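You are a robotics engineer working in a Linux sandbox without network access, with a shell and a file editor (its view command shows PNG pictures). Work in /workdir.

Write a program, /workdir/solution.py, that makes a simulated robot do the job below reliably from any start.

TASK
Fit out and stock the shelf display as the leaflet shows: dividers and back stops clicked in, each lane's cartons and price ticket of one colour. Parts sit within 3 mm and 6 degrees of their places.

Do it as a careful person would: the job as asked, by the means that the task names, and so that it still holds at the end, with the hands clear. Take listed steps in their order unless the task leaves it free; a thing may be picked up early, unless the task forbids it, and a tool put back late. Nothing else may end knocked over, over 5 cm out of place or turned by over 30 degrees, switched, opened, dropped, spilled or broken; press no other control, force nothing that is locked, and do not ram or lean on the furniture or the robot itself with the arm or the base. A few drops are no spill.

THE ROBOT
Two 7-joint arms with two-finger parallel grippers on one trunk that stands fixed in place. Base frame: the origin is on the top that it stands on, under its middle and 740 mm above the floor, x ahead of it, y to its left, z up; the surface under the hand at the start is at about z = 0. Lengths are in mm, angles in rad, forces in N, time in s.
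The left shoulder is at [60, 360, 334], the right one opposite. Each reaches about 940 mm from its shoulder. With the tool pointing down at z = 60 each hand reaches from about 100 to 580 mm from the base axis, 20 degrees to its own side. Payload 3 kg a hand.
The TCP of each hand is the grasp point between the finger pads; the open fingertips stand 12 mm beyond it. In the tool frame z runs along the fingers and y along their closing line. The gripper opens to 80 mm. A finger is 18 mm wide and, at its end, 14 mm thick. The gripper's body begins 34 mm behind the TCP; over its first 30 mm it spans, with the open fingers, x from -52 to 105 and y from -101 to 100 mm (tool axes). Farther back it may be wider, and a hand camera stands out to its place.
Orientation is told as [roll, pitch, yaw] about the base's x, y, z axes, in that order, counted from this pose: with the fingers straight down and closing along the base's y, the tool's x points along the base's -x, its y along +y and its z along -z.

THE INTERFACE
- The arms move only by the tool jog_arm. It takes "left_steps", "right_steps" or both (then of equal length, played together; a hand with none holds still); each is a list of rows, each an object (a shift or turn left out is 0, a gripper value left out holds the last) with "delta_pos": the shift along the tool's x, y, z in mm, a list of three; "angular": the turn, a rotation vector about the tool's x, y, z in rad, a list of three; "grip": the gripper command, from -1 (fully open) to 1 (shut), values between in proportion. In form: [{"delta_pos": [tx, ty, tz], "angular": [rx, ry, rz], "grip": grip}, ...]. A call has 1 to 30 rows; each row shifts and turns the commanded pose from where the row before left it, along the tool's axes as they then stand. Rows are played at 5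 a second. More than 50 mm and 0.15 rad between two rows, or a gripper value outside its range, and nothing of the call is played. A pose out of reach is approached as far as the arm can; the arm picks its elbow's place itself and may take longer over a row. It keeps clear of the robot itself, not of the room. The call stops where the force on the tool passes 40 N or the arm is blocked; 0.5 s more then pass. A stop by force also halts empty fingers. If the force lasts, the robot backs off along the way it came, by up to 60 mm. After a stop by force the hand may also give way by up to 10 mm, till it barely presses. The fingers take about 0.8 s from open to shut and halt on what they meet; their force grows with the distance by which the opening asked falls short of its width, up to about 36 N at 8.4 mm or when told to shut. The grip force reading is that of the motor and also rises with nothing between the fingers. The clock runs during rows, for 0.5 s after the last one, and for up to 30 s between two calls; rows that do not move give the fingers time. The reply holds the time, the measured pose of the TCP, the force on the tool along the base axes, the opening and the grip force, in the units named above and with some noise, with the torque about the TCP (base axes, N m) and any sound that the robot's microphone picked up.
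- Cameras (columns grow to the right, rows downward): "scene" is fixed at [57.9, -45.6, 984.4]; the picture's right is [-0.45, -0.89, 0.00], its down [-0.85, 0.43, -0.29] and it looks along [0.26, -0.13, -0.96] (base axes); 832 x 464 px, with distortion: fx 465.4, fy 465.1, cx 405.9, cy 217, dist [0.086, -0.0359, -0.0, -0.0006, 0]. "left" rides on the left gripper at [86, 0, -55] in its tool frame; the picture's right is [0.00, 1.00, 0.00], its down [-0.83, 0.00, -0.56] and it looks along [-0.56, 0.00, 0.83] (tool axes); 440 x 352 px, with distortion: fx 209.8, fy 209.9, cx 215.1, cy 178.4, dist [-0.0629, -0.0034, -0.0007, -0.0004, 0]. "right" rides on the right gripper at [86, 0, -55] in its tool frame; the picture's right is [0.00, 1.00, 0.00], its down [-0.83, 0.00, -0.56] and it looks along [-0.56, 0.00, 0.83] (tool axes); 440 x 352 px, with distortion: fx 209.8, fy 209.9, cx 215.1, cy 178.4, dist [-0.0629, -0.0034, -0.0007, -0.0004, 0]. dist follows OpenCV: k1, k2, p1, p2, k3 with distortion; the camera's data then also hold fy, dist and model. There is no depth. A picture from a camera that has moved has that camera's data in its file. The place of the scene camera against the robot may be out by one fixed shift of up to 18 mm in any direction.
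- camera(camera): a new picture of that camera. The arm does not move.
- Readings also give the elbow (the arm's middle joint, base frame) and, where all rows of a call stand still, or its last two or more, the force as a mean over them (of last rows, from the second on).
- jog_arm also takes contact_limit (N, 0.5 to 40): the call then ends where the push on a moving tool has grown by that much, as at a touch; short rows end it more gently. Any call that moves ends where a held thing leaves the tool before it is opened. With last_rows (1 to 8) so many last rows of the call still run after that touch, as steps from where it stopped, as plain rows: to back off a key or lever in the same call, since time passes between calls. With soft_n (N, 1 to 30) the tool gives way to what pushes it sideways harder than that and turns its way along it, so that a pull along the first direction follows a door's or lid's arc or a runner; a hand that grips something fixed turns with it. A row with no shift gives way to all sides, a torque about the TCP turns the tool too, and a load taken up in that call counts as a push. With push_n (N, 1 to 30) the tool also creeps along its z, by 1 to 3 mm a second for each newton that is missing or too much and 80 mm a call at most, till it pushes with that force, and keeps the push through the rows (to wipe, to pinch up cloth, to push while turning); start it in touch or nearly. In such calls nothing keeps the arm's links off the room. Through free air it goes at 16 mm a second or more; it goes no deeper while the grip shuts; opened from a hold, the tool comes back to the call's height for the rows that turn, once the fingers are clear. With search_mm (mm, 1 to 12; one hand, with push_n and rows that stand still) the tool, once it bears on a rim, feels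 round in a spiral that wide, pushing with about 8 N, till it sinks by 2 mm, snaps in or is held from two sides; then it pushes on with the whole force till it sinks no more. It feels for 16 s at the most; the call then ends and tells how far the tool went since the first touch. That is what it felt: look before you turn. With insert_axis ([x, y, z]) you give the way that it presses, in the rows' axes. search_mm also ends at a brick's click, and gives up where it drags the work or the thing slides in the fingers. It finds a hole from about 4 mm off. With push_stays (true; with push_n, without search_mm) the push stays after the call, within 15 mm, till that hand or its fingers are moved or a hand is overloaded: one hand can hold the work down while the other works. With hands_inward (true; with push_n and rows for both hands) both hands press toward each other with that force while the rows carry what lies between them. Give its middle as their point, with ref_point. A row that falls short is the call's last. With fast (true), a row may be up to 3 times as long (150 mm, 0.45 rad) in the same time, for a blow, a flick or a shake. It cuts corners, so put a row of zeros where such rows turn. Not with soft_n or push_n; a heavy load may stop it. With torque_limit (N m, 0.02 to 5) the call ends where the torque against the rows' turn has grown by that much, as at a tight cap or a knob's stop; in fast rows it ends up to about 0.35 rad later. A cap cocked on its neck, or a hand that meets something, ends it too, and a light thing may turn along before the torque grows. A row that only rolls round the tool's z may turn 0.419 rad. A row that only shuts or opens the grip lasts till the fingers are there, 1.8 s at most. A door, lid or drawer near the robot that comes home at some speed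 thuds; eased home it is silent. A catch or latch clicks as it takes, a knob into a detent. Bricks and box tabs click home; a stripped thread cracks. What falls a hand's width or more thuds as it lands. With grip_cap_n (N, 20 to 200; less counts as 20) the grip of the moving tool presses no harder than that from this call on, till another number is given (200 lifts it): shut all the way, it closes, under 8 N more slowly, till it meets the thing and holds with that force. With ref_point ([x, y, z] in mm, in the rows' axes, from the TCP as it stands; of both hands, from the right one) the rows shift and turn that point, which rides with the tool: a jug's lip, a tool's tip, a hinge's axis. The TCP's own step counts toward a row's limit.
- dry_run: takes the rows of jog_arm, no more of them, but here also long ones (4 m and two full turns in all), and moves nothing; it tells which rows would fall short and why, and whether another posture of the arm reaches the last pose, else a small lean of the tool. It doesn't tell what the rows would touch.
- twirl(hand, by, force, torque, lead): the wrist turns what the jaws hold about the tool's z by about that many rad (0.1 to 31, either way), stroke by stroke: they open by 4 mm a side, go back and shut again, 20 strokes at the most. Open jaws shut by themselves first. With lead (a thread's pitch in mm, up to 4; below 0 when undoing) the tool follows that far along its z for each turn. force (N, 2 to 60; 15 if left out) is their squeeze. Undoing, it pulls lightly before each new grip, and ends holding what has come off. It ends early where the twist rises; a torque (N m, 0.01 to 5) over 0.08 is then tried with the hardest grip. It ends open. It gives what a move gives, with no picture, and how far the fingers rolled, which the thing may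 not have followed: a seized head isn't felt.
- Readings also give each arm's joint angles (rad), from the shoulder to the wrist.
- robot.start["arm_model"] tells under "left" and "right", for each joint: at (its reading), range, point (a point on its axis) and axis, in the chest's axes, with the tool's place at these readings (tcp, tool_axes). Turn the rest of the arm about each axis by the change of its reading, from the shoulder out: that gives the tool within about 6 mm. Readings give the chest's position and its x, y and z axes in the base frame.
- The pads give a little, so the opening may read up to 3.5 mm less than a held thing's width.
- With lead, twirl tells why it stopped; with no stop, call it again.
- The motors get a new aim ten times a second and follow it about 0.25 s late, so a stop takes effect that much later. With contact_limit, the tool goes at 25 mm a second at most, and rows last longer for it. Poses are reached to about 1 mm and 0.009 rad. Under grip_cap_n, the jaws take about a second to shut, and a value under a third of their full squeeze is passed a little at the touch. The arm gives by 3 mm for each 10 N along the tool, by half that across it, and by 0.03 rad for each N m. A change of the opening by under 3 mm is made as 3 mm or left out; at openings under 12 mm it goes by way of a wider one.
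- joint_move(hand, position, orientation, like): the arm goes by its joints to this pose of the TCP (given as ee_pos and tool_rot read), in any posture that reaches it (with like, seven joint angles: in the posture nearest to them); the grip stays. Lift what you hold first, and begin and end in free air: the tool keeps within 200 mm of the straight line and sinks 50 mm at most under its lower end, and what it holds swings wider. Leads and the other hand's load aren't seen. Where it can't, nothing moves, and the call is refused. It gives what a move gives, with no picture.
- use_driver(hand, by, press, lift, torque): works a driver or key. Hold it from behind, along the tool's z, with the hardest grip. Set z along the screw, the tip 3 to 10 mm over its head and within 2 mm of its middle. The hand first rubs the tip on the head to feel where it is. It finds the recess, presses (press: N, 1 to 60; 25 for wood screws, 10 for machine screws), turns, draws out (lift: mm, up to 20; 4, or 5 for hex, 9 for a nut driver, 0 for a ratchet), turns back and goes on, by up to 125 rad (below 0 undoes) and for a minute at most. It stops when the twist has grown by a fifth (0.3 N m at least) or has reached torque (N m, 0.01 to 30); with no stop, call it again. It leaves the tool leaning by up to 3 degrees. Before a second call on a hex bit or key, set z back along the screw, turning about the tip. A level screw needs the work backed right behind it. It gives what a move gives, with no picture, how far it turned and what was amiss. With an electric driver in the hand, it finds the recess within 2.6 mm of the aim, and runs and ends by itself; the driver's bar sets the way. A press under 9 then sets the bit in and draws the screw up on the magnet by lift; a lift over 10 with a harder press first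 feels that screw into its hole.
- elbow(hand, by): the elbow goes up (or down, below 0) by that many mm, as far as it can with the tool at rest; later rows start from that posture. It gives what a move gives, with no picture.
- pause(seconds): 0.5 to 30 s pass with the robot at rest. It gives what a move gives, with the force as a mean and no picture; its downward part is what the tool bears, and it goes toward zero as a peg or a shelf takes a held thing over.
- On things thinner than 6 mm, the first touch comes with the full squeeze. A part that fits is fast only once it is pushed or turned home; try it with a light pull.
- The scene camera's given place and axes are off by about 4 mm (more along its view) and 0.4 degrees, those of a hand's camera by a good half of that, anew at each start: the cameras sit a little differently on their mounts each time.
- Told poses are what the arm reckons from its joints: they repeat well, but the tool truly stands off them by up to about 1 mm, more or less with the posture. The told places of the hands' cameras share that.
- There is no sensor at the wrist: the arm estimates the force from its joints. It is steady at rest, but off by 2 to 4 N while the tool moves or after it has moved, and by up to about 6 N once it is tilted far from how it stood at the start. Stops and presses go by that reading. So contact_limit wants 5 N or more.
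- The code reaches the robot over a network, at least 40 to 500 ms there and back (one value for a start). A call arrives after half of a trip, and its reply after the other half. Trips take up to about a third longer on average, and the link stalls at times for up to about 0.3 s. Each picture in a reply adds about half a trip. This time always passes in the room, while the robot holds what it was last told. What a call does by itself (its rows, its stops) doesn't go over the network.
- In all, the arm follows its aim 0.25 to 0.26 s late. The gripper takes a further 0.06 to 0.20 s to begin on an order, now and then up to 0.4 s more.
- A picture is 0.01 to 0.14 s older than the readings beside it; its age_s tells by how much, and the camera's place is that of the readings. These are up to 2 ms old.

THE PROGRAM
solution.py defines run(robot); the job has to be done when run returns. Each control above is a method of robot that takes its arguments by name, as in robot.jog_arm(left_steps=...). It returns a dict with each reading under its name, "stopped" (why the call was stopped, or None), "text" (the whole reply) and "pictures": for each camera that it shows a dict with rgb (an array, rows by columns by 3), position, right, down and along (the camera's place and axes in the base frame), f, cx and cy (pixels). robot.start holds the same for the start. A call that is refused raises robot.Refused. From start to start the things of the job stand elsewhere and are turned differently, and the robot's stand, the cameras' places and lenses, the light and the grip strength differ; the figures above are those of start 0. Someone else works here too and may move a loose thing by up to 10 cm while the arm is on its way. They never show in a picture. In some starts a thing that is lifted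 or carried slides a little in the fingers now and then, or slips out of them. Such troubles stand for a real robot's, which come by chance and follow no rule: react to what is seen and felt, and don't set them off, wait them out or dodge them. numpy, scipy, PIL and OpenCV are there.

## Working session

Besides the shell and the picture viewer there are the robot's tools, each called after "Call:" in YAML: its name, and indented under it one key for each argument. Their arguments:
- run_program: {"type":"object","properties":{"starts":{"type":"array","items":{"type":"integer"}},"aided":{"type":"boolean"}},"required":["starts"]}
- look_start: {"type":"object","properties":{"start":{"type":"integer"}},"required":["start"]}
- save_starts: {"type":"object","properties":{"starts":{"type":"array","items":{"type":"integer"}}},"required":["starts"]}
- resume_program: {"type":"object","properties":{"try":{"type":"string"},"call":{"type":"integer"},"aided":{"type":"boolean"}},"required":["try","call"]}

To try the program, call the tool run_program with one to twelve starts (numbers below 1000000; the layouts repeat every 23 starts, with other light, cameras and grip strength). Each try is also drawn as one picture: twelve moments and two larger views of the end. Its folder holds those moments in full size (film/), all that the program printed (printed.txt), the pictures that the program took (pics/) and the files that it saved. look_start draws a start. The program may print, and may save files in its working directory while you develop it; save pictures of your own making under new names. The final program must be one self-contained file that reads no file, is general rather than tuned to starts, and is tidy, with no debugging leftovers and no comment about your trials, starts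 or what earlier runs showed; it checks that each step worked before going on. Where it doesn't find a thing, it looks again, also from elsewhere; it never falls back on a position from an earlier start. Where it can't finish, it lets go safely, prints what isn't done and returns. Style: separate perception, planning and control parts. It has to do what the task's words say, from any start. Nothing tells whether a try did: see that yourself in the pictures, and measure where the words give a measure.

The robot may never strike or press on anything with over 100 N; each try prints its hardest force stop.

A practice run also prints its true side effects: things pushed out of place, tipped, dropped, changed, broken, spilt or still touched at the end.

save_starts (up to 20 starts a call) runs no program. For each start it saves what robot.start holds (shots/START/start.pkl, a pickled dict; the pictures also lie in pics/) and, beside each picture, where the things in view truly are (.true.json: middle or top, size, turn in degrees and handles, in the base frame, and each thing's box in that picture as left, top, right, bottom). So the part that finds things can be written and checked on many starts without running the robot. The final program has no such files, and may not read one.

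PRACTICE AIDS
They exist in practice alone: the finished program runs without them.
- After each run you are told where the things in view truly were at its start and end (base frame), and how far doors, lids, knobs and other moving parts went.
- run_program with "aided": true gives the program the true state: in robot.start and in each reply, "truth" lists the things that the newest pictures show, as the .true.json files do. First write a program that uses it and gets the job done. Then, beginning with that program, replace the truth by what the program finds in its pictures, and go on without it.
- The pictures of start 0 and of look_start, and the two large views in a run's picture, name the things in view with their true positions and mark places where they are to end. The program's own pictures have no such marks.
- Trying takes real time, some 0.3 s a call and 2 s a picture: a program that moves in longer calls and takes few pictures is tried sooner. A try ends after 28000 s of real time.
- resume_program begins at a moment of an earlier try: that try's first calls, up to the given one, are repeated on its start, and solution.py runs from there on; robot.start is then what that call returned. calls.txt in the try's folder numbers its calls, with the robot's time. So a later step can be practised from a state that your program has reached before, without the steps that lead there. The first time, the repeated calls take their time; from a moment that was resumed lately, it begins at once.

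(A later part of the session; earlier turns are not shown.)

```bash
cd /workdir && python3 - <<'EOF'
exec(open('/workdir/dev/sub.py').read())
sub('d_models.py','''    """A kind of part. `outline` gives its edges for a colour, and `sides` the turns that lay it on its other faces."""

    def __init__(self, name, size, rim, colours, boxes=None, outline=None, sides=(), reversible=True, clicks=False):
        self.name, self.size, self.rim, self.colours, self.clicks = name, np.array(size, float), rim, colours, clicks
        self.middle = self.size[2] / 2 * Z
''','''    """A kind of part. `outline` gives its edges for a colour, and `sides` the turns that lay it on its other faces.

    `heading` is the span of heights at which print covers more of its colour than it does as far up from its foot."""

    def __init__(self, name, size, rim, colours, boxes=None, outline=None, sides=(), heading=None, clicks=False):
        self.name, self.size, self.rim, self.colours, self.clicks = name, np.array(size, float), rim, colours, clicks
        self.middle, self.heading = self.size[2] / 2 * Z, heading
        self.upside_down = pose(2 * self.middle, rot_y(np.pi))
''','''[np.eye(4), HALF_TURN] if reversible else [np.eye(4)]''','''[np.eye(4)] if boxes else [np.eye(4), HALF_TURN]''',
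''', reversible=False, clicks=True)
STOP''',''', clicks=True)
STOP''','''            reversible=False, clicks=True)''','''            clicks=True)''',
'''sides=(rot_x(QUARTER), rot_y(QUARTER)))''','''sides=(rot_x(QUARTER), rot_y(QUARTER)), heading=(55, 73))''',
'''7, LANE_COLOURS, sides=(rot_x(QUARTER),))''','''7, LANE_COLOURS, sides=(rot_x(QUARTER),), heading=(22.5, 26.5))''',
'''("yellow",), sides=(rot_x(QUARTER),))''','''("yellow",), sides=(rot_x(QUARTER),), heading=(92, 118))''')
sub('e_finding.py','''def find_loose(''','''def print_lead(views, kind, colour, where, others):
    """By how much the print on a part bears out its pose rather than the same pose upside down."""
    width, depth, _ = kind.size / 2
    total, weight = 0.0, 20.0
    for view, side in itertools.product(views, (-1, 1)):
        heading = grid_of(np.linspace(-0.75, 0.75, 12) * width, [side * depth], np.linspace(*kind.heading, 6))
        points = apply(where, np.array([heading, apply(kind.upside_down, heading)]))
        ray = view.eye - points.mean((0, 1))
        facing = side * where[:3, 1] @ unit(ray)
        seen = view.shows(points.reshape(-1, 3), others).reshape(2, -1).all(0)
        if facing > 0.25 and seen.any():
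            purity = np.log(sampled(view.smooth, view.pixels(points[:, seen])) + 12) @ CUE[colour][:3]
            sharpness = min(facing * view.focal[0] / np.linalg.norm(ray), 1.0) ** 2
            total, weight = total + sharpness * (purity[1] - purity[0]).sum(), weight + sharpness * seen.sum()
    return total / weight


def find_loose(''')
EOF
cat > /tmp/w7.py <<'EOF'
exec(open('/workdir/dev/load.py').read())
import collections
out=collections.defaultdict(list)
for s in (6,7,8,9,11,12,15,17,18,19,20,22):
    R=Run((25,s)); ks=[int(l.split()[0]) for l in R.trace if 'LOOK AGAIN' in l]; k0=min(R.st)
    sets=[('survey',k0,R.calls(0,k0))]+[('again',k,R.calls(k,k+22)[:3]) for k in ks]
    for tag,k,cs in sets:
        W=R.place(k if tag=='survey' else k); V=[R.view(c) for c in cs]
        mid=np.mean([v.at_height(v.centre+(0,-20),30) for v in V],0)
        for p in W.parts:
            if p.kind.heading and is_upright(p.pose) and (tag=='survey' or is_near(p.middle(),mid)) and not (p.seat and p.kind is CARTON):
                out[tag,p.kind.name,p.colour].append(print_lead(V,p.kind,p.colour,p.pose,W.things([p])))
for k in sorted(out): print(k,len(out[k]),np.percentile(out[k],(0,10,50,90)).round(2))
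EOF
OMP_NUM_THREADS=1 python3 /tmp/w7.py
```

```text
('again', 'carton', 'blue') 4 [-0.1  -0.07  0.01  0.03]
('again', 'carton', 'green') 8 [0.   0.01 0.02 0.06]
('again', 'carton', 'orange') 8 [0.   0.   0.07 0.13]
('again', 'header', 'yellow') 19 [0.05 0.1  0.15 0.37]
('again', 'ticket', 'blue') 16 [-0.04 -0.02  0.    0.  ]
('again', 'ticket', 'green') 15 [-0.03 -0.01  0.    0.  ]
('again', 'ticket', 'orange') 20 [-0.08 -0.05  0.    0.17]
('survey', 'carton', 'blue') 24 [-0.04 -0.03 -0.    0.02]
('survey', 'carton', 'green') 24 [-0.02 -0.01  0.02  0.04]
('survey', 'carton', 'orange') 24 [0.02 0.03 0.06 0.1 ]
('survey', 'header', 'yellow') 12 [0.14 0.19 0.22 0.25]
('survey', 'ticket', 'blue') 12 [-0.03 -0.02 -0.02 -0.01]
('survey', 'ticket', 'green') 12 [-0.01 -0.01 -0.    0.01]
('survey', 'ticket', 'orange') 12 [-0.01 -0.01  0.01  0.02]
```

```bash
cd /workdir && grep -E "CARRY|PRINT Not" runs/025_start20/trace.txt | sed -E 's/ +/ /g; s/\[ /[/g; s/ \]/]/g; s/\. / /g' | cut -c1-120 | (head -8; tail -3); dev/tx.sh 25 20 20 60 PRINT | grep -vE "take|leave" | head -20;  python3 dev/calls.py 25 20 38 46 | cut -c1-120
```

```text
 38 57.8 CARRY orange carton [439.6 -489.3 0 93.5 0.] -> [445 -186 0 45 0.] rest cost 3.0
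 65 134.2 CARRY front slots [219.4 -328.2 7 179.3 0.] -> [279.2 -362.7 7 172.1 0.] rest cost 6.1
 86 178.1 CARRY divider [223.4 -65.4 8 -105.2 0.] -> [423.3 -459.5 7 171.7 0.] seat cost 2.7
 122 242.1 CARRY divider [211.3 -109.7 8 -105.2 0.] -> [357.5 -450.2 7 171.7 0.] seat cost 3.6
 152 291.2 CARRY divider [199.2 -154.1 8 -105.2 0.] -> [292.2 -440.6 7 171.6 0.] seat cost 4.2
 186 353.2 CARRY back stop [194.1 -752.3 8 -117.2 0.] -> [385.5 -488.9 7 171.7 0.] seat cost 2.2
 223 424.2 CARRY back stop [261.7 -618.2 8 -117.1 0.] -> [254 -470 7 171.8 0.] seat cost 4.5
 266 497.9 CARRY back stop [227.9 -685 8 -117.1 0.] -> [320.5 -479.1 7 171.6 0.] seat cost 3.1
 38 57.8 SURVEYED ('blue', 'orange', 'green') 20 [284.5 -405 0 179.3 0.]
 38 57.8 CARRY orange carton [439.6 -489.3 0 93.5 0.] -> [445 -186 0 45 0.] rest cost 3.0
 42 91.8 locate5 orange carton [439.6 -489.3] [-0.7 1 0 0 0 0.] m0.67 n150 t0.9 v1 | true [1.4 1 0.] dyaw 0 tilt 0/0
 42 91.8 locate5 orange carton [439.6 -489.3] [-0.7 1 0 0 0 0.] m0.67 n150 t0.9 v1 | true [1.4 1 0.] dyaw 0 tilt 0/0
 44 98.4 locate3 orange carton [438.6 -490.] [0.5 -0.2 0 0 0 0.2] m0.70 n150 t0.9 v1 | true [1.2 0.5 0.] dyaw 0 tilt 0/0
 44 98.4 locate3 orange carton [438.6 -490.] [0.4 -0.1 0 0 0 0.2] m0.67 n300 t0.9 v2 | true [1.3 0.6 0.] dyaw 0 tilt 0/0
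 49 105.1 shut 49.3 19.2 [-0.8 1.6 -1.5] 
 55 115.7 held [0.2 0.3 0.4 -0.3 0.1 0.] [0.63, 0.64, 0.38, 0.35] | true [0.9 -0.4 0.2] dyaw -0 tilt 1/0
 58 124.2 held [-0.3 0 0.2 -0.4 0.1 0.1] [0.63, 0.63, 0.42, 0.42] | true [1.1 -0.4 -0.4] dyaw 0 tilt 0/0
 60 126.4 ins [-0.2 0.7 1.4] [0.2 2.1 -1.4] 
39 jog r [ 473.8 -292.8  340.2] [ 2.  3. -1.] 64.1   
40 joi r [ 471.8 -394.5  289.1] [ 1.  1. -0.] 64.1   
41 joi r [ 440.  -489.6  237.7] [0. 0. 0.] 64.1   
43 jog r [ 439.2 -489.7  100.8] [1. 2. 0.] 64.1   
45 jog r [ 439.1 -489.6  100.9] [1. 2. 0.] 64.1   
46 jog r [ 439.3 -489.8   90. ] [-2.  2. -1.] 64.1   
```

```bash
cd /workdir && wc -l src/*.py && ls dev && cat src/g_grasps.py
```

```text
   212 src/a_geometry.py
   143 src/b_robot.py
   324 src/c_edges.py
   208 src/d_models.py
   242 src/e_finding.py
   174 src/e_workplace.py
   178 src/e_zwatch.py
   153 src/f_motion.py
   210 src/g_grasps.py
   238 src/g_routes.py
   149 src/g_tasks.py
   105 src/h_rig.py
   116 src/i_arms.py
   296 src/k_handler.py
   107 src/l_job.py
  2855 total
alarms.py
build.sh
calls.py
cam.py
dry.py
embed.py
expA.py
expB.py
expC.py
feas.py
fing.py
geo.pkl
geo.py
heldset.py
hook.py
jumps.py
k0.py
kin.py
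lay
load.py
map.py
mock.py
p16.py
p17.py
p18.py
p19.py
p20.py
p23.py
plan.py
probe2.py
probe_lib.py
sub.py
survey0.py
survey1.py
t1.py
t2.py
t3.py
tr.py
trace.py
tx.sh
view.py
why.py


# =============================================================================
# PLANNING: grasps, and how a hand gets to a part or to its place
# =============================================================================

HEADROOM = 32.0  # how far a travelling hand or load stays above the parts
TAKING_PLAY = 2.5  # the least room between an open finger and a part that is to be taken
OUT_OF_REACH_COST = 20.0
NUDGE = 1.2  # how far an opening finger may push a part in the next lane
# Ways up from a grasp: the heading from the line away from the shoulder, the length along it, and the tool's outward lean.
SLANTS = [(0, 0, 0), (0, 70, 0), (0, 60, -0.35), (0, 70, 0.35), (0, 100, -0.6), (0, 130, 0.6), (np.pi, 70, 0),
          *[(turn, length, lean) for length, lean in ((70, 0), (70, -0.4), (140, 0)) for turn in (1.3, -1.3)]]


@dataclass(eq=False)
class Grasp:
    """The tool's pose in a part's frame, the part's width there, and its `span` if it stands askew between the pads.

    Only a firm grasp puts a part into its seat."""
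    tool: np.ndarray
    width: float
    span: float
    cost: float
    firm: bool


def pinches(kind, axis, width, tips, leans, cost=0.0, toward=-Z, skew=0.0, firm=True):
    """Grasps with the fingertips at these points, leaning about their closing line by some degrees from a direction.

    Those that leave the pads too little to hold, or bring the palm against the part, are left out."""
    found = []
    for tip, lean, closing in itertools.product(tips, np.radians(leans), (axis, -axis)):
        along = rot_of(lean * axis) @ toward
        axes = np.column_stack([np.cross(closing, along), closing, along])
        tool = pose(np.array(tip) - FINGER_REACH * along, axes)
        held = (kind.boxes.distance(apply(tool, PAD_POINTS + (width / 2 - 0.5) * Y)).min(1) < 0).sum()
        if held >= 15 and PALM.at(tool).gap(kind.boxes) > 2:
            tool = pose(turn=rot_z(skew)) @ tool
            span = 2 * np.abs(kind.boxes.at(inverse(tool)).corners()[..., 1]).max() if skew else width
            found.append(Grasp(tool, width, span, cost + abs(lean) + 25 / held, firm))
    return found


def both_ways(*values):
    return sorted({side * value for value in values for side in (-1, 1)}, key=abs)


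def flat_pinches(kind, axis, width, spot, normal):
    """Grasps of a flat part's edges, for when it lies on either face; the fingertips stay 0.7 mm over the bench."""
    depth = kind.size @ normal / 2 - 0.7
    return [grasp for side in (-1, 1) for grasp in
            pinches(kind, axis, width, [spot - side * depth * normal], [0], toward=-side * normal, firm=False)]


def divider_grasps(kind):
    leans = both_ways(0, 15, 30, 40)
    return (pinches(kind, X, 7, [(0, 9, 31)], leans) + pinches(kind, X, 7, [(0, 28, 33), (0, -14, 27)], leans, 0.6)
            + pinches(kind, X, 7, [(0, 58, 34), (0, -45, 20)], both_ways(0, 10, 25), 1.0, firm=False)
            + flat_pinches(kind, Z, 50, np.array([0, 55, 25]), X))


def stop_grasps(kind):
    return (pinches(kind, Y, 4, [(0, -15, 42)], both_ways(0, 15, 30, 45))
            + pinches(kind, Y, 4, [(x, -15, 46) for x in (-9, 0, 9)], both_ways(0, 15, 30), 0.8)
            + pinches(kind, X, 36, [(0, y, 50) for y in (-20, -15, -10)], both_ways(0, 20), 1.0, firm=False)
            + pinches(kind, X, 36, [(0, y, 3) for y in (-4, 4, 9)], both_ways(0, 15, 30), toward=-Y, firm=False)
            + pinches(kind, X, 36, [(0, -9.3, 7.7)], [45], 1.0, toward=-Y, firm=False)
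            + pinches(kind, X, 36, [(0, -2, 9)], (-10, -30, -50), toward=Y, firm=False)
            + [grasp for side in (-1, 1) for grasp in
               pinches(kind, Z, 6, [(6 * side, 7, 3)], [0], toward=-side * X, firm=False)])


def fence_grasps(kind):
    leans = both_ways(0, 8, 15, 30, 45)
    return (pinches(kind, Y, 3, [(0, 0, 21), (0, 0, 27)], leans)
            + pinches(kind, Y, 3, [(x, 0, 25) for x in (-13, 13)], leans, 0.6)
            + pinches(kind, X, 44, [(0, 0, 24)], leans)
            + pinches(kind, X, 44, [(0, y, 30) for y in (-5, 0, 5)], leans, 0.4)
            + flat_pinches(kind, X, 44, np.array([0, 0, 10]), Y))


def carton_grasps(kind):
    leans = both_ways(0, 8, 15, 30, 45, 60)
    return (pinches(kind, X, 50, [(0, 0, 54)], leans) + pinches(kind, X, 50, [(0, 0, 61)], leans, 0.2)
            + pinches(kind, X, 50, [(0, 0, 67)], leans, 0.6) + pinches(kind, X, 50, [(0, 0, 72.7)], leans, 1.0)
            + pinches(kind, X, 50, [(0, y, z) for y, z in ((-8, 68), (8, 68), (-9, 75), (9, 75))], leans, 1.2)
            + pinches(kind, Y, 34, [(0, 0, 62)], leans, 0.2) + pinches(kind, Y, 34, [(0, 0, 69)], leans, 0.8)
            + pinches(kind, Y, 34, [(x, 0, 64) for x in (-15, 15)], leans, 0.7)
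            + [grasp for skew in both_ways(0.3, 0.6) for grasp in
               pinches(kind, Y, 34, [(x, 0, 58) for x in (-8, 0, 8)], both_ways(30, 50, 60), 3.0, skew=skew, firm=False)]
            + [grasp for skew in both_ways(np.arctan2(50, 34)) for grasp in
               pinches(kind, Y, 34, [(0, 0, 56)], both_ways(15, 30, 45, 60), 3.0, skew=skew, firm=False)])


def ticket_grasps(kind):
    leans = both_ways(0, 4, 8, 14, 22, 30, 40, 50, 58)
    return (pinches(kind, X, 48, [(0, 0, 16), (0, 0, 22)], leans)
            + pinches(kind, X, 48, [(0, y, z) for y in (-4, 4) for z in (17, 22)], leans, 0.5)
            + pinches(kind, Y, 3, [(0, 0, 16)], both_ways(0, 15, 30))
            + flat_pinches(kind, X, 48, np.array([0, 0, 7]), Y))


def clip_grasps(kind):
    return pinches(kind, Y, 10, [(0, 0, 1.5)], [0]) + pinches(kind, X, 26, [(0, 0, 1.5)], [0], 0.3)


GRASPS = {DIVIDER: divider_grasps(DIVIDER), STOP: stop_grasps(STOP), FENCE: fence_grasps(FENCE),
          CARTON: carton_grasps(CARTON), TICKET: ticket_grasps(TICKET),
          HEADER: pinches(HEADER, Y, 4, [(0, 0, 106)], both_ways(0, 15, 30)),
          **{kind: pinches(kind, Y, kind.size[1], [(0, 0, max(1.5, kind.size[2] - 14))], [0]) for kind, _ in BASE.handles},
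          **{kind: clip_grasps(kind) for kind, _ in TRAY.handles}}


@dataclass
class Access:
    """How a hand gets down to a grasp: tool poses from over the `height` on, and postures for the first of them."""
    hand: str
    grasp: Grasp
    opening: float
    height: float
    tools: list
    joints: np.ndarray
    costs: np.ndarray

    @property
    def cost(self):
        return self.costs[0]


class Station:
    """A pose at which a part can be taken or left, with what stands round it.

    `rim` is the height of the socket or clip there, and `cost` that of the part's further way."""

    def __init__(self, place, part, where, cost=0.0, seat=None, rim=0.0):
        self.part, self.where, self.cost, self.seat, self.rim = part, where, cost, seat, rim
        self.board = place.board_under(apply(where, part.kind.middle))
        self.on_board = inverse(place.boards[self.board]) @ where if self.board else None
        self.room = place.room()
        self.fine = self.room + place.things([part]) + FOOT_ROOM
        beside = [other for other in place.parts if other.seat and other.kind is part.kind and not part.kind.clicks]
        self.snug = (self.room + place.things([part] + beside) + FOOT_ROOM
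                     + Boxes.joined(other.boxes() for other in beside).grown(-NUDGE * X))
        self.coarse = self.room + place.things([part], fine=False)
        self.spaces = {hand: Space(hand, self.coarse, PARKED) for hand in HANDS}
        self.failures = Counter(hand for hand, spot in place.out_of_reach if np.linalg.norm(spot - where[:3, 3]) < 20)
        self.finger_room = functools.cache(self._finger_room)
        self.postures = functools.cache(self._postures)
        self.access = functools.cache(self._access)

    def _finger_room(self, grasp):
        """The widest useful opening that fits there, and what the tightness costs."""
        tool = self.where @ grasp.tool
        palm_room = PALM.at(tool).gap(self.fine) if tool[2, 2] < -0.45 else 0
        if palm_room > 2:
            for play, room in ((7, 1.5), (5, 1.5), (3.5, 1.5), (TAKING_PLAY, 1), (1.6, 0), (1.2, 0)):
                opening = min(grasp.span + 2 * play, FULL_OPENING)
                nudges = play < 1.5
                if finger_boxes(opening).at(tool).gap(self.snug if nudges else self.fine) > room:
                    return opening, 1.0 / play + nudges + 1.5 * np.exp(-palm_room / 4)
        return 0.0, np.inf

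    def _postures(self, hand, grasp):
        return self.spaces[hand].rated_postures([self.where @ grasp.tool], near_work=True)

    def least_cost(self, hand, grasp, taking):
        """A cost that the access with this hand and grasp will not fall below."""
        opening, tightness = self.finger_room(grasp) if grasp.firm or not self.seat else (0.0, np.inf)
        if opening < grasp.span + 2 * TAKING_PLAY * taking:
            return np.inf
        return tightness + self.postures(hand, grasp)[1].min(initial=np.inf) + OUT_OF_REACH_COST * self.failures[hand]

    def _ways_up(self, hand, grasp, opening):
        """Chains of tool poses: straight up, or else slanting off, as near the arm's own foot or at full stretch."""
        tool = self.where @ grasp.tool
        body = hand_boxes(opening) + self.part.kind.boxes.at(inverse(grasp.tool))
        outward = unit((tool[:3, 3] - SHOULDER[hand]) * (1, 1, 0))
        for (turn, length, lean), height in itertools.product(SLANTS, (TALLEST_PART, TALLEST_LOOSE)):
            top = moved(tool, np.concatenate([length * rot_z(turn) @ outward, lean * np.cross(Z, outward)]))
            top = shifted(top, (height + HEADROOM - body.at(top).corners()[..., 2].min()) * Z)
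            lows = [[shifted(tool, low * Z)] for low in (35, 55, 85) if low < top[2, 3] - tool[2, 3]]
            detour = 0.003 * length + abs(lean) + 0.8 * (height < TALLEST_PART)
            yield height, [[tool, *low, top] for low in (lows if length else [[]])], detour

    def _is_free(self, tools, grasp, opening):
        load = self.part.kind.boxes.at(inverse(grasp.tool))
        for tool in spaced(tools, 15)[1:]:
            aside = np.linalg.norm(tool[:2, 3] - tools[0][:2, 3]) > 1
            if (PALM.at(tool).gap(self.fine) < 2 + 3 * aside
                    or finger_boxes(opening).at(tool).gap(self.snug) < 4 * aside
                    or load.at(tool).gap(self.coarse if aside else self.room) < 1 + 5 * aside):
                return False
        return hand_boxes(opening).at(tools[-1]).gap(self.fine) > 15

    def _access(self, hand, grasp):
        opening, tightness = self.finger_room(grasp)
        start, least = self.postures(hand, grasp)
        found, extra = [], tightness + OUT_OF_REACH_COST * self.failures[hand]
        for height, chains, detour in self._ways_up(hand, grasp, opening):
            for tools in chains:
                joints, costs = self.spaces[hand].rated_postures(spaced(tools, 50), near_work=True, start=start[:30:2])
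                if not len(joints):
                    break
                if self._is_free(tools, grasp, opening):
                    found.append(Access(hand, grasp, opening, height, tools[::-1], joints, costs + extra + detour))
                    break
            if found and (found[-1].cost < least[0] + extra + 1.2 or len(found) > 2):
                break
        return min(found, key=lambda access: access.cost, default=None)
```

```bash
cd /workdir && cat src/g_routes.py src/g_tasks.py
```

```text
# =============================================================================
# PLANNING: from where a part is to its place, by way of regrasps if need be
# =============================================================================

USUAL_COST = 1.3  # of an access
REGRASP_COST = 4.0
MISHAP_COST = 2.0
STAND_OFF = 70.0  # how far a hand stands back from the other before and after a handover


@dataclass
class Handover:
    """Where a part is passed on in the air, with the postures of the giving hand and of the one that stands off."""
    where: np.ndarray
    giver: np.ndarray
    taker: np.ndarray
    cost: float


@dataclass
class Carry:
    """A part's way from one station to another: in one grasp, from hand to hand, or as the handle of a sliding board."""
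    cost: float
    source: Station
    take: Access
    target: Station
    leave: Access
    handover: Handover = None
    slide: list = None


@dataclass
class Hold:
    """A part in a hand: its pose in the tool's frame, the grasp in which it was taken, and where it is to go."""
    part: Part
    hand: str
    pose: np.ndarray
    grasp: Grasp
    target: Station
    tries: int = 0
    misses: int = 0

    def has_slid(self):
        return apart(inverse(self.pose), self.grasp.tool)[0] > 3.0

    def boxes(self):
        return self.part.kind.boxes.at(self.pose)

    def true_grasp(self):
        return replace(self.grasp, tool=inverse(self.pose))


def cheapest(trials, limit=np.inf):
    """Each trial yields rising costs and at last its plan; the cheapest goes on, and those far on are favoured."""
    queue = [(0.0, 0, k, trial) for k, trial in enumerate(trials)]
    while queue:
        _, stage, k, trial = heapq.heappop(queue)
        found = next(trial, np.inf)
        if not isinstance(found, float):
            return found
        if found < limit:
            heapq.heappush(queue, (found - 0.25 * stage, stage + 1, k, trial))
    return None


def accesses(cost, ends):
    """A trial of the accesses (station, hand, grasp, taking), quick checks first; returns the cost and the accesses."""
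    costs, found = [USUAL_COST] * len(ends), []
    yield cost + sum(costs)
    for k, (station, hand, grasp, taking) in enumerate(ends):
        costs[k] = float(station.least_cost(hand, grasp, taking))
        yield cost + sum(costs)
    for k, (station, hand, grasp, _) in enumerate(ends):
        found.append(station.access(hand, grasp))
        costs[k] = float(found[-1].cost) if found[-1] else np.inf
        yield cost + sum(costs)
    return cost + sum(costs), found


def mishap_cost(part, hand, grasp):
    """What has gone wrong with a part counts against that hand, and most against grasps like the one that it used."""
    return float(sum(MISHAP_COST * count * (0.3 + 0.7 * (apart(grasp.tool, used.tool)[1] < 0.3))
                     for (side, used), count in part.mishaps.items() if side == hand and count))


def direct_trial(source, target, hand, grasp, backward):
    order = -1 if backward else 1
    ends = [(source, hand, grasp, True), (target, hand, grasp, False)]
    cost = grasp.cost + target.cost + mishap_cost(source.part, hand, grasp)
    cost, found = yield from accesses(cost, ends[::order])
    take, leave = found[::order]
    yield Carry(cost, source, take, target, leave)


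def backed(tool, distance):
    return tool @ pose(-distance * Z)


@functools.cache
def handover_room(given, taken):
    """The least gap between two hands that pass a part on in these grasps."""
    giver, taker = (hand_boxes(grasp.width + 14) for grasp in (given, taken))
    return min(min(giver.at(given.tool).gap(taker.at(backed(taken.tool, back))),
                   giver.at(backed(given.tool, back)).gap(taker.at(taken.tool))) for back in (0, 15, 35, STAND_OFF))


def find_handover(place, kind, hand, given, taken):
    """A handover from `hand` to the other, low over the bench, with both tools slanting down toward the part."""
    obstacles = place.room(TALLEST_PART)
    ahead, toward = given.tool[:3, 2], taken.tool[:3, 2]
    across = unit(ahead - toward) * (1 if hand == "right" else -1)
    up = -unit(ahead + toward)
    level = np.array([np.cross(across, up), across, up])
    hands = Boxes.joined(hand_boxes(grasp.width + 14).at(grasp.tool) for grasp in (given, taken)) + kind.boxes
    found = []
    for (x, y), yaw, tilt in itertools.product(((400, 0), (400, -120), (330, -50)), (0, 0.5, -0.5), (0, 0.4, -0.4)):
        where = pose((x, y, 0), rot_z(yaw) @ rot_y(tilt) @ level)
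        where = shifted(where, (TALLEST_PART + HEADROOM + 10 - hands.at(where).corners()[..., 2].min()) * Z)
        giving, taking = where @ given.tool, where @ taken.tool
        if hands.at(where).gap(obstacles) < 25:
            continue
        givers, first = Space(hand, obstacles, PARKED).rated_postures([backed(giving, STAND_OFF), giving], margin=15)
        if len(givers):
            takers, second = Space(other_hand(hand), obstacles, givers[0]).rated_postures(
                spaced([taking, backed(taking, STAND_OFF)], 35), near_work=True, margin=15)
            if len(takers):
                found.append(Handover(where, givers[0], takers[0], first[0] + second[0]))
                if found[-1].cost < 2:
                    break
    return min(found, key=lambda handover: handover.cost, default=None)


def passed_trial(place, source, target, hand, given, taken):
    ends = [(source, hand, given, True), (target, other_hand(hand), taken, False)]
    cost = REGRASP_COST + given.cost + taken.cost + target.cost + mishap_cost(source.part, hand, given)
    cost, (take, leave) = yield from accesses(cost + 1.0, ends)
    handover = handover_room(given, taken) > 6 and find_handover(place, source.part.kind, hand, given, taken)
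    if handover:
        yield cost + handover.cost / 2 - 1.0
        yield Carry(cost + handover.cost / 2 - 1.0, source, take, target, leave, handover)


def best_carry(place, source, targets, limit=np.inf, backward=False):
    """The cheapest carry to any of the targets. A part that lies may go from hand to hand, which sets it upright."""
    grasps = [grasp for grasp in GRASPS[source.part.kind] if (source.where @ grasp.tool)[2, 2] < -0.45]
    trials = [direct_trial(source, target, hand, grasp, backward) for target in targets for grasp in grasps
              for hand in HANDS]
    if not is_upright(source.where):
        upright = [grasp for grasp in GRASPS[source.part.kind] if grasp.firm and grasp.cost < 1.2]
        trials += [passed_trial(place, source, target, hand, given, taken) for target in targets for given in grasps
                   for taken in upright if is_upright(target.where) and given.tool[:3, 2] @ taken.tool[:3, 2] < 0.3
                   for hand in HANDS]
    return cheapest(trials, limit)


def best_access(station, taking, limit=np.inf):
    def trial(hand, grasp):
        _, (access,) = yield from accesses(grasp.cost, [(station, hand, grasp, taking)])
        yield access

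    return cheapest((trial(hand, grasp) for grasp in GRASPS[station.part.kind] for hand in HANDS), limit)


def is_vacant(place, part, where):
    """Whether no other loose part stands where this one would."""
    others = Boxes.joined(other.boxes() for other in place.parts if other is not part and not other.seat)
    return part.kind.boxes.at(where).gap(others) > 0


def seat_stations(place, part, seat):
    return [Station(place, part, place.base @ seat.pose @ like, 0.3 * k, seat, part.kind.rim)
            for k, like in enumerate(part.kind.likenesses) if is_vacant(place, part, place.base @ seat.pose)]


def bench_spots(place, part, count, away=()):
    """Free spots on the bench with the most room round them, preferring those that both hands reach."""
    spots = grid_of(np.arange(160, place.ahead - 110, 15.0), np.arange(place.right + 120, place.left(), 15.0), [8.0])
    around = place.room()[1:] + place.things([part], fine=False) + FOOT_ROOM
    room = around.distance(spots).min(-1) - part.kind.size[:2].max() / 2
    reach = np.array([np.linalg.norm((spots - SHOULDER[hand])[:, :2], axis=1) for hand in HANDS])
    awkward = (np.maximum(reach - 680, 0) + np.maximum(290 - reach, 0)).clip(0, 150).sum(0)
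    merit = np.where(room > 20, np.minimum(room, 70) - 0.3 * awkward, -np.inf)
    for point in away:
        merit[np.linalg.norm((spots - point)[:, :2], axis=1) < 170] = -np.inf
    found = []
    while len(found) < count and merit.max(initial=-np.inf) > -np.inf:
        found.append(spots[merit.argmax(), :2])
        merit[np.linalg.norm(spots[:, :2] - found[-1], axis=1) < 100] = -np.inf
    return found


def bench_stations(place, part, rest, count, away=()):
    """Spots on the bench for a part that rests on one of its faces."""
    rest = shifted(rest, -apply(rest, part.kind.middle) * (1, 1, 0))
    return [Station(place, part, flat_pose(*spot, yaw) @ rest) for spot in bench_spots(place, part, count, away)
            for yaw in np.arange(0, 2 * np.pi / len(part.kind.likenesses), np.pi / 4)]


def resting_stations(place, part):
    """Where a part can wait between two carries."""
    kind = part.kind
    lying = [] if is_upright(part.pose) else bench_stations(place, part, kind.rest_of(part.pose), 2)
    if kind in (CARTON, STOP):
        return lying + bench_stations(place, part, np.eye(4), 4)
    clips = [Station(place, part, where @ stand @ like, 1.0, rim=CLIP_HEIGHT) for board, where in place.boards.items()
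             for held, stand in board.stands if held.size[:2].min() == kind.size[:2].min() for like in kind.likenesses]
    slots = [Station(place, part, place.base @ seat.pose @ like, rim=TICKET.rim) for seat in place.open_seats(SEATS)
             if kind in (FENCE, TICKET) and seat.kind is TICKET for like in kind.likenesses]
    return lying + [station for station in clips + slots if is_vacant(place, part, station.where)
                    and (part not in place.parts or misplacement(kind, station.where, part.pose)[0] > 10)]


def waypoints(place, part, targets, limit=np.inf):
    """Ever more resting stations from which a part gets on to the targets: in one carry, then in two."""
    waiting, ends = resting_stations(place, part), list(targets)
    for _ in range(2):
        onward = [(rest, best_carry(place, rest, ends, limit - REGRASP_COST - 2, backward=True)) for rest in waiting]
        waiting = [rest for rest, carry in onward if not carry]
        for rest, carry in onward:
            if carry:
                rest.cost += REGRASP_COST + carry.cost
                ends.append(rest)
        yield ends[len(targets):]


def route(place, part, seat, limit=np.inf):
    """The first carry of a part's cheapest way to its seat, with the cost of the whole way; None if there is none."""
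    source, targets = Station(place, part, part.pose), seat_stations(place, part, seat)
    best = best_carry(place, source, targets, limit)
    limit = best.cost if best else limit
    if limit > REGRASP_COST + 5 and best_access(source, True) and any(best_access(end, False) for end in targets):
        for rests in waypoints(place, part, targets, limit):
            best = best_carry(place, source, rests, limit) or best
            if best:
                break
    return best


# =============================================================================
# PLANNING: what to do next
# =============================================================================

SHORT_DRAG, WIDEST_TURN = 43.0, 0.35  # a board stays well within 5 cm and 30 degrees of how it stood, if it can
WORTH_A_DRAG = 15.0
FRICTION_LEVER = 0.71  # the mean lever of a plate's friction on the bench, as a share of half its diagonal
# The room that the palm needs round the base and round a ticket, and that which the base's cartons take from it.
ROOM_ROUND_BASE = Boxes.spanning((-202, 202, -25, 45, 84, 150), (-170, 170, -120, 120, 84, 150))
ROOM_ROUND_TICKET = Boxes.spanning((-103, 103, -25, 25, 0, 150))
STOCK = Boxes.spanning((-91, 91, -57, 15, 0, 150))


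def next_carry(place, seats):
    """The next carry toward filling the seats: for the first seat that can be served, with the handiest part."""
    for seat in seats:
        best = None
        for part in place.candidates(seat):
            best = route(place, part, seat, best.cost if best else np.inf) or best
        if best:
            return best
    for seat in seats:
        for part in place.candidates(seat):
            carry = clearing_carry(place, part, seat)
            if carry:
                return carry
    return None


def way_to_leave(place, hold):
    """A station and an access for a part as it is now held: its target if possible, else anywhere safe."""
    part, target, grasp = hold.part, hold.target, hold.true_grasp()

    def planned():
        where = place.boards[target.board] @ target.on_board if target.board else target.where
        return [Station(place, part, where @ like, 0.0, target.seat, target.rim) for like in part.kind.likenesses
                if hold.tries < 4 and is_vacant(place, part, where)]

    def laid_down():
        poses = [pose(turn=rot_z(yaw) @ TOOL_DOWN) @ hold.pose for yaw in np.arange(8) * np.pi / 4]
        return [Station(place, part, shifted(where, (*spot, -part.kind.boxes.at(where).corners()[..., 2].min())))
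                for spot in bench_spots(place, part, 3) for where in poses]

    def trial(station):
        _, (access,) = yield from accesses(station.cost, [(station, hold.hand, grasp, False)])
        yield station, access

    for stations in (planned, lambda: resting_stations(place, part) if hold.tries < 7 else [], laid_down):
        found = cheapest(map(trial, stations()), OUT_OF_REACH_COST)
        if found:
            return found
    return None


def carry_away(place, part, points):
    """A carry that puts a part down on the bench, well away from these points."""
    spots = bench_stations(place, part, part.kind.rest_of(part.pose), 4, points)
    return best_carry(place, Station(place, part, part.pose), spots)


def clearing_carry(place, part, seat):
    """A carry that takes a loose part out of the way between another part and its seat."""
    points = [part.middle(), apply(place.base @ seat.pose, part.kind.middle)]

    def distance(other):
        return min(np.linalg.norm(other.middle() - point) for point in points)

    near = sorted((other for other in place.parts if other is not part and not other.seat
                   and other.kind in (CARTON, STOP) and distance(other) < 190), key=distance)
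    if near and route(place.without(near), part, seat):
        culprits = (other for other in near if route(place.without([other]), part, seat))
        for other in itertools.chain(culprits, near):
            if carry := carry_away(place, other, points):
                return carry
    return None


def crampedness(place, board, where):
    """By how many mm the work on a board at this pose would lack room: at an arm's foot, or for the hand's palm."""
    def near_foot(spot, needed):
        return max(needed - min(np.linalg.norm(spot[:2, 3] - SHOULDER[hand][:2]) for hand in HANDS), 0)

    def hemmed_in(room, around):
        return 2 * max(8 - room.gap(around), 0)

    if board is BASE:
        seats = [near_foot(where @ seat.pose, 230 if seat.pose[1, 3] < -30 else 205) for seat in place.open_seats(SEATS)]
        return np.linalg.norm(seats) + hemmed_in(ROOM_ROUND_BASE.at(where), LEAFLET_BOXES.at(place.leaflet))
    spots = [where @ inverse(place.boards[board]) @ part.pose for part in place.fixtures(board) if part.kind is TICKET]
    return np.linalg.norm([near_foot(spot, 180) + hemmed_in(ROOM_ROUND_TICKET.at(spot), STOCK.at(place.base))
                           for spot in spots])


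def dragged(board, where, point, shift, steps=10):
    """The poses that a board slides through when one of its points is drawn along a straight line."""
    poses, radius = [where], FRICTION_LEVER * np.linalg.norm(board.plate.half[0, :2])
    for _ in range(steps):
        lever = poses[-1][:3, :3] @ (point - board.plate.middle[0]) * (1, 1, 0)
        turn = np.cross(lever, shift / steps) / (radius ** 2 + lever @ lever)
        poses.append(moved(poses[-1], np.concatenate([shift / steps, turn]), apply(poses[-1], point)))
    return poses


def drag_options(place, board, limit):
    """Ways to slide a board that leave it less cramped, the best first: a grip, the poses, and the parts in the way."""
    start, riders = place.boards[board], place.riders(board)
    loose = [part for part in place.parts if part.kind in (CARTON, STOP) and not place.board_under(part.middle())]
    around = place.room()[1:] + place.things([board] + riders + loose)
    room = min(board.plate.at(start).gap(around), 6.0) - 0.5
    grips = [Station(place, Part(kind, kind.colours[0], start @ spot), start @ spot) for kind, spot in board.handles]
    options = []
    for grip in (grip for grip in grips if best_access(grip, True, 7.0)):
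        for heading, length in itertools.product(np.arange(24) * np.pi / 12, range(20, int(board.leeway) + 20, 7)):
            poses = dragged(board, start, grip.on_board[:3, 3], length * rot_z(heading) @ X)
            distance, angle = apart(place.homes[board], poses[-1])
            if distance > board.leeway or angle > WIDEST_TURN:
                continue
            cost = crampedness(place, board, poses[-1]) + 0.1 * length + 20 * angle + 0.5 * max(distance - SHORT_DRAG, 0)
            swept = Boxes.joined(board.plate.at(where) for where in poses[2::2])
            if cost < limit and swept.gap(around) > room:
                blockers = [part for part in loose if swept.gap(part.boxes()) < 8]
                options.append((cost + WORTH_A_DRAG * len(blockers), grip, poses, blockers))
    return [option[1:] for option in sorted(options, key=lambda option: option[0]) if option[0] < limit]


def boxes_in_a_ticket(place, board):
    """Whether a ticket on this board will be hard to take once the cartons stand on the base."""
    later = place.without([part for part in place.parts if part.kind is not TICKET])
    later.parts += [Part(CARTON, seat.colour(place.lanes), place.base @ seat.pose, seat) for seat in SEATS if seat.kind is CARTON]
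    return any(part.kind is TICKET and not best_access(Station(later, part, part.pose), True, 5.0)
               for part in place.fixtures(board))


def next_drag(place, is_stuck=False):
    """A carry that slides a cramped board into the open, or that first clears its way; None if none is called for."""
    for board, where in place.boards.items():
        limit = crampedness(place, board, where) - (WORTH_A_DRAG / 3 if is_stuck else WORTH_A_DRAG)
        if limit < 0 or not (is_stuck or board is BASE or boxes_in_a_ticket(place, board)):
            continue
        for grip, poses, blockers in drag_options(place, board, limit)[:40]:
            after = place.without(blockers).after_move(board, poses[-1])
            carry = best_carry(place, grip, [Station(after, grip.part, poses[-1] @ grip.on_board)], 12.0)
            if carry and not blockers:
                return replace(carry, slide=poses)
            if carry and (carry := carry_away(place, blockers[0], apply(poses[-1], board.plate.corners()[0]))):
                return carry
    return None
```

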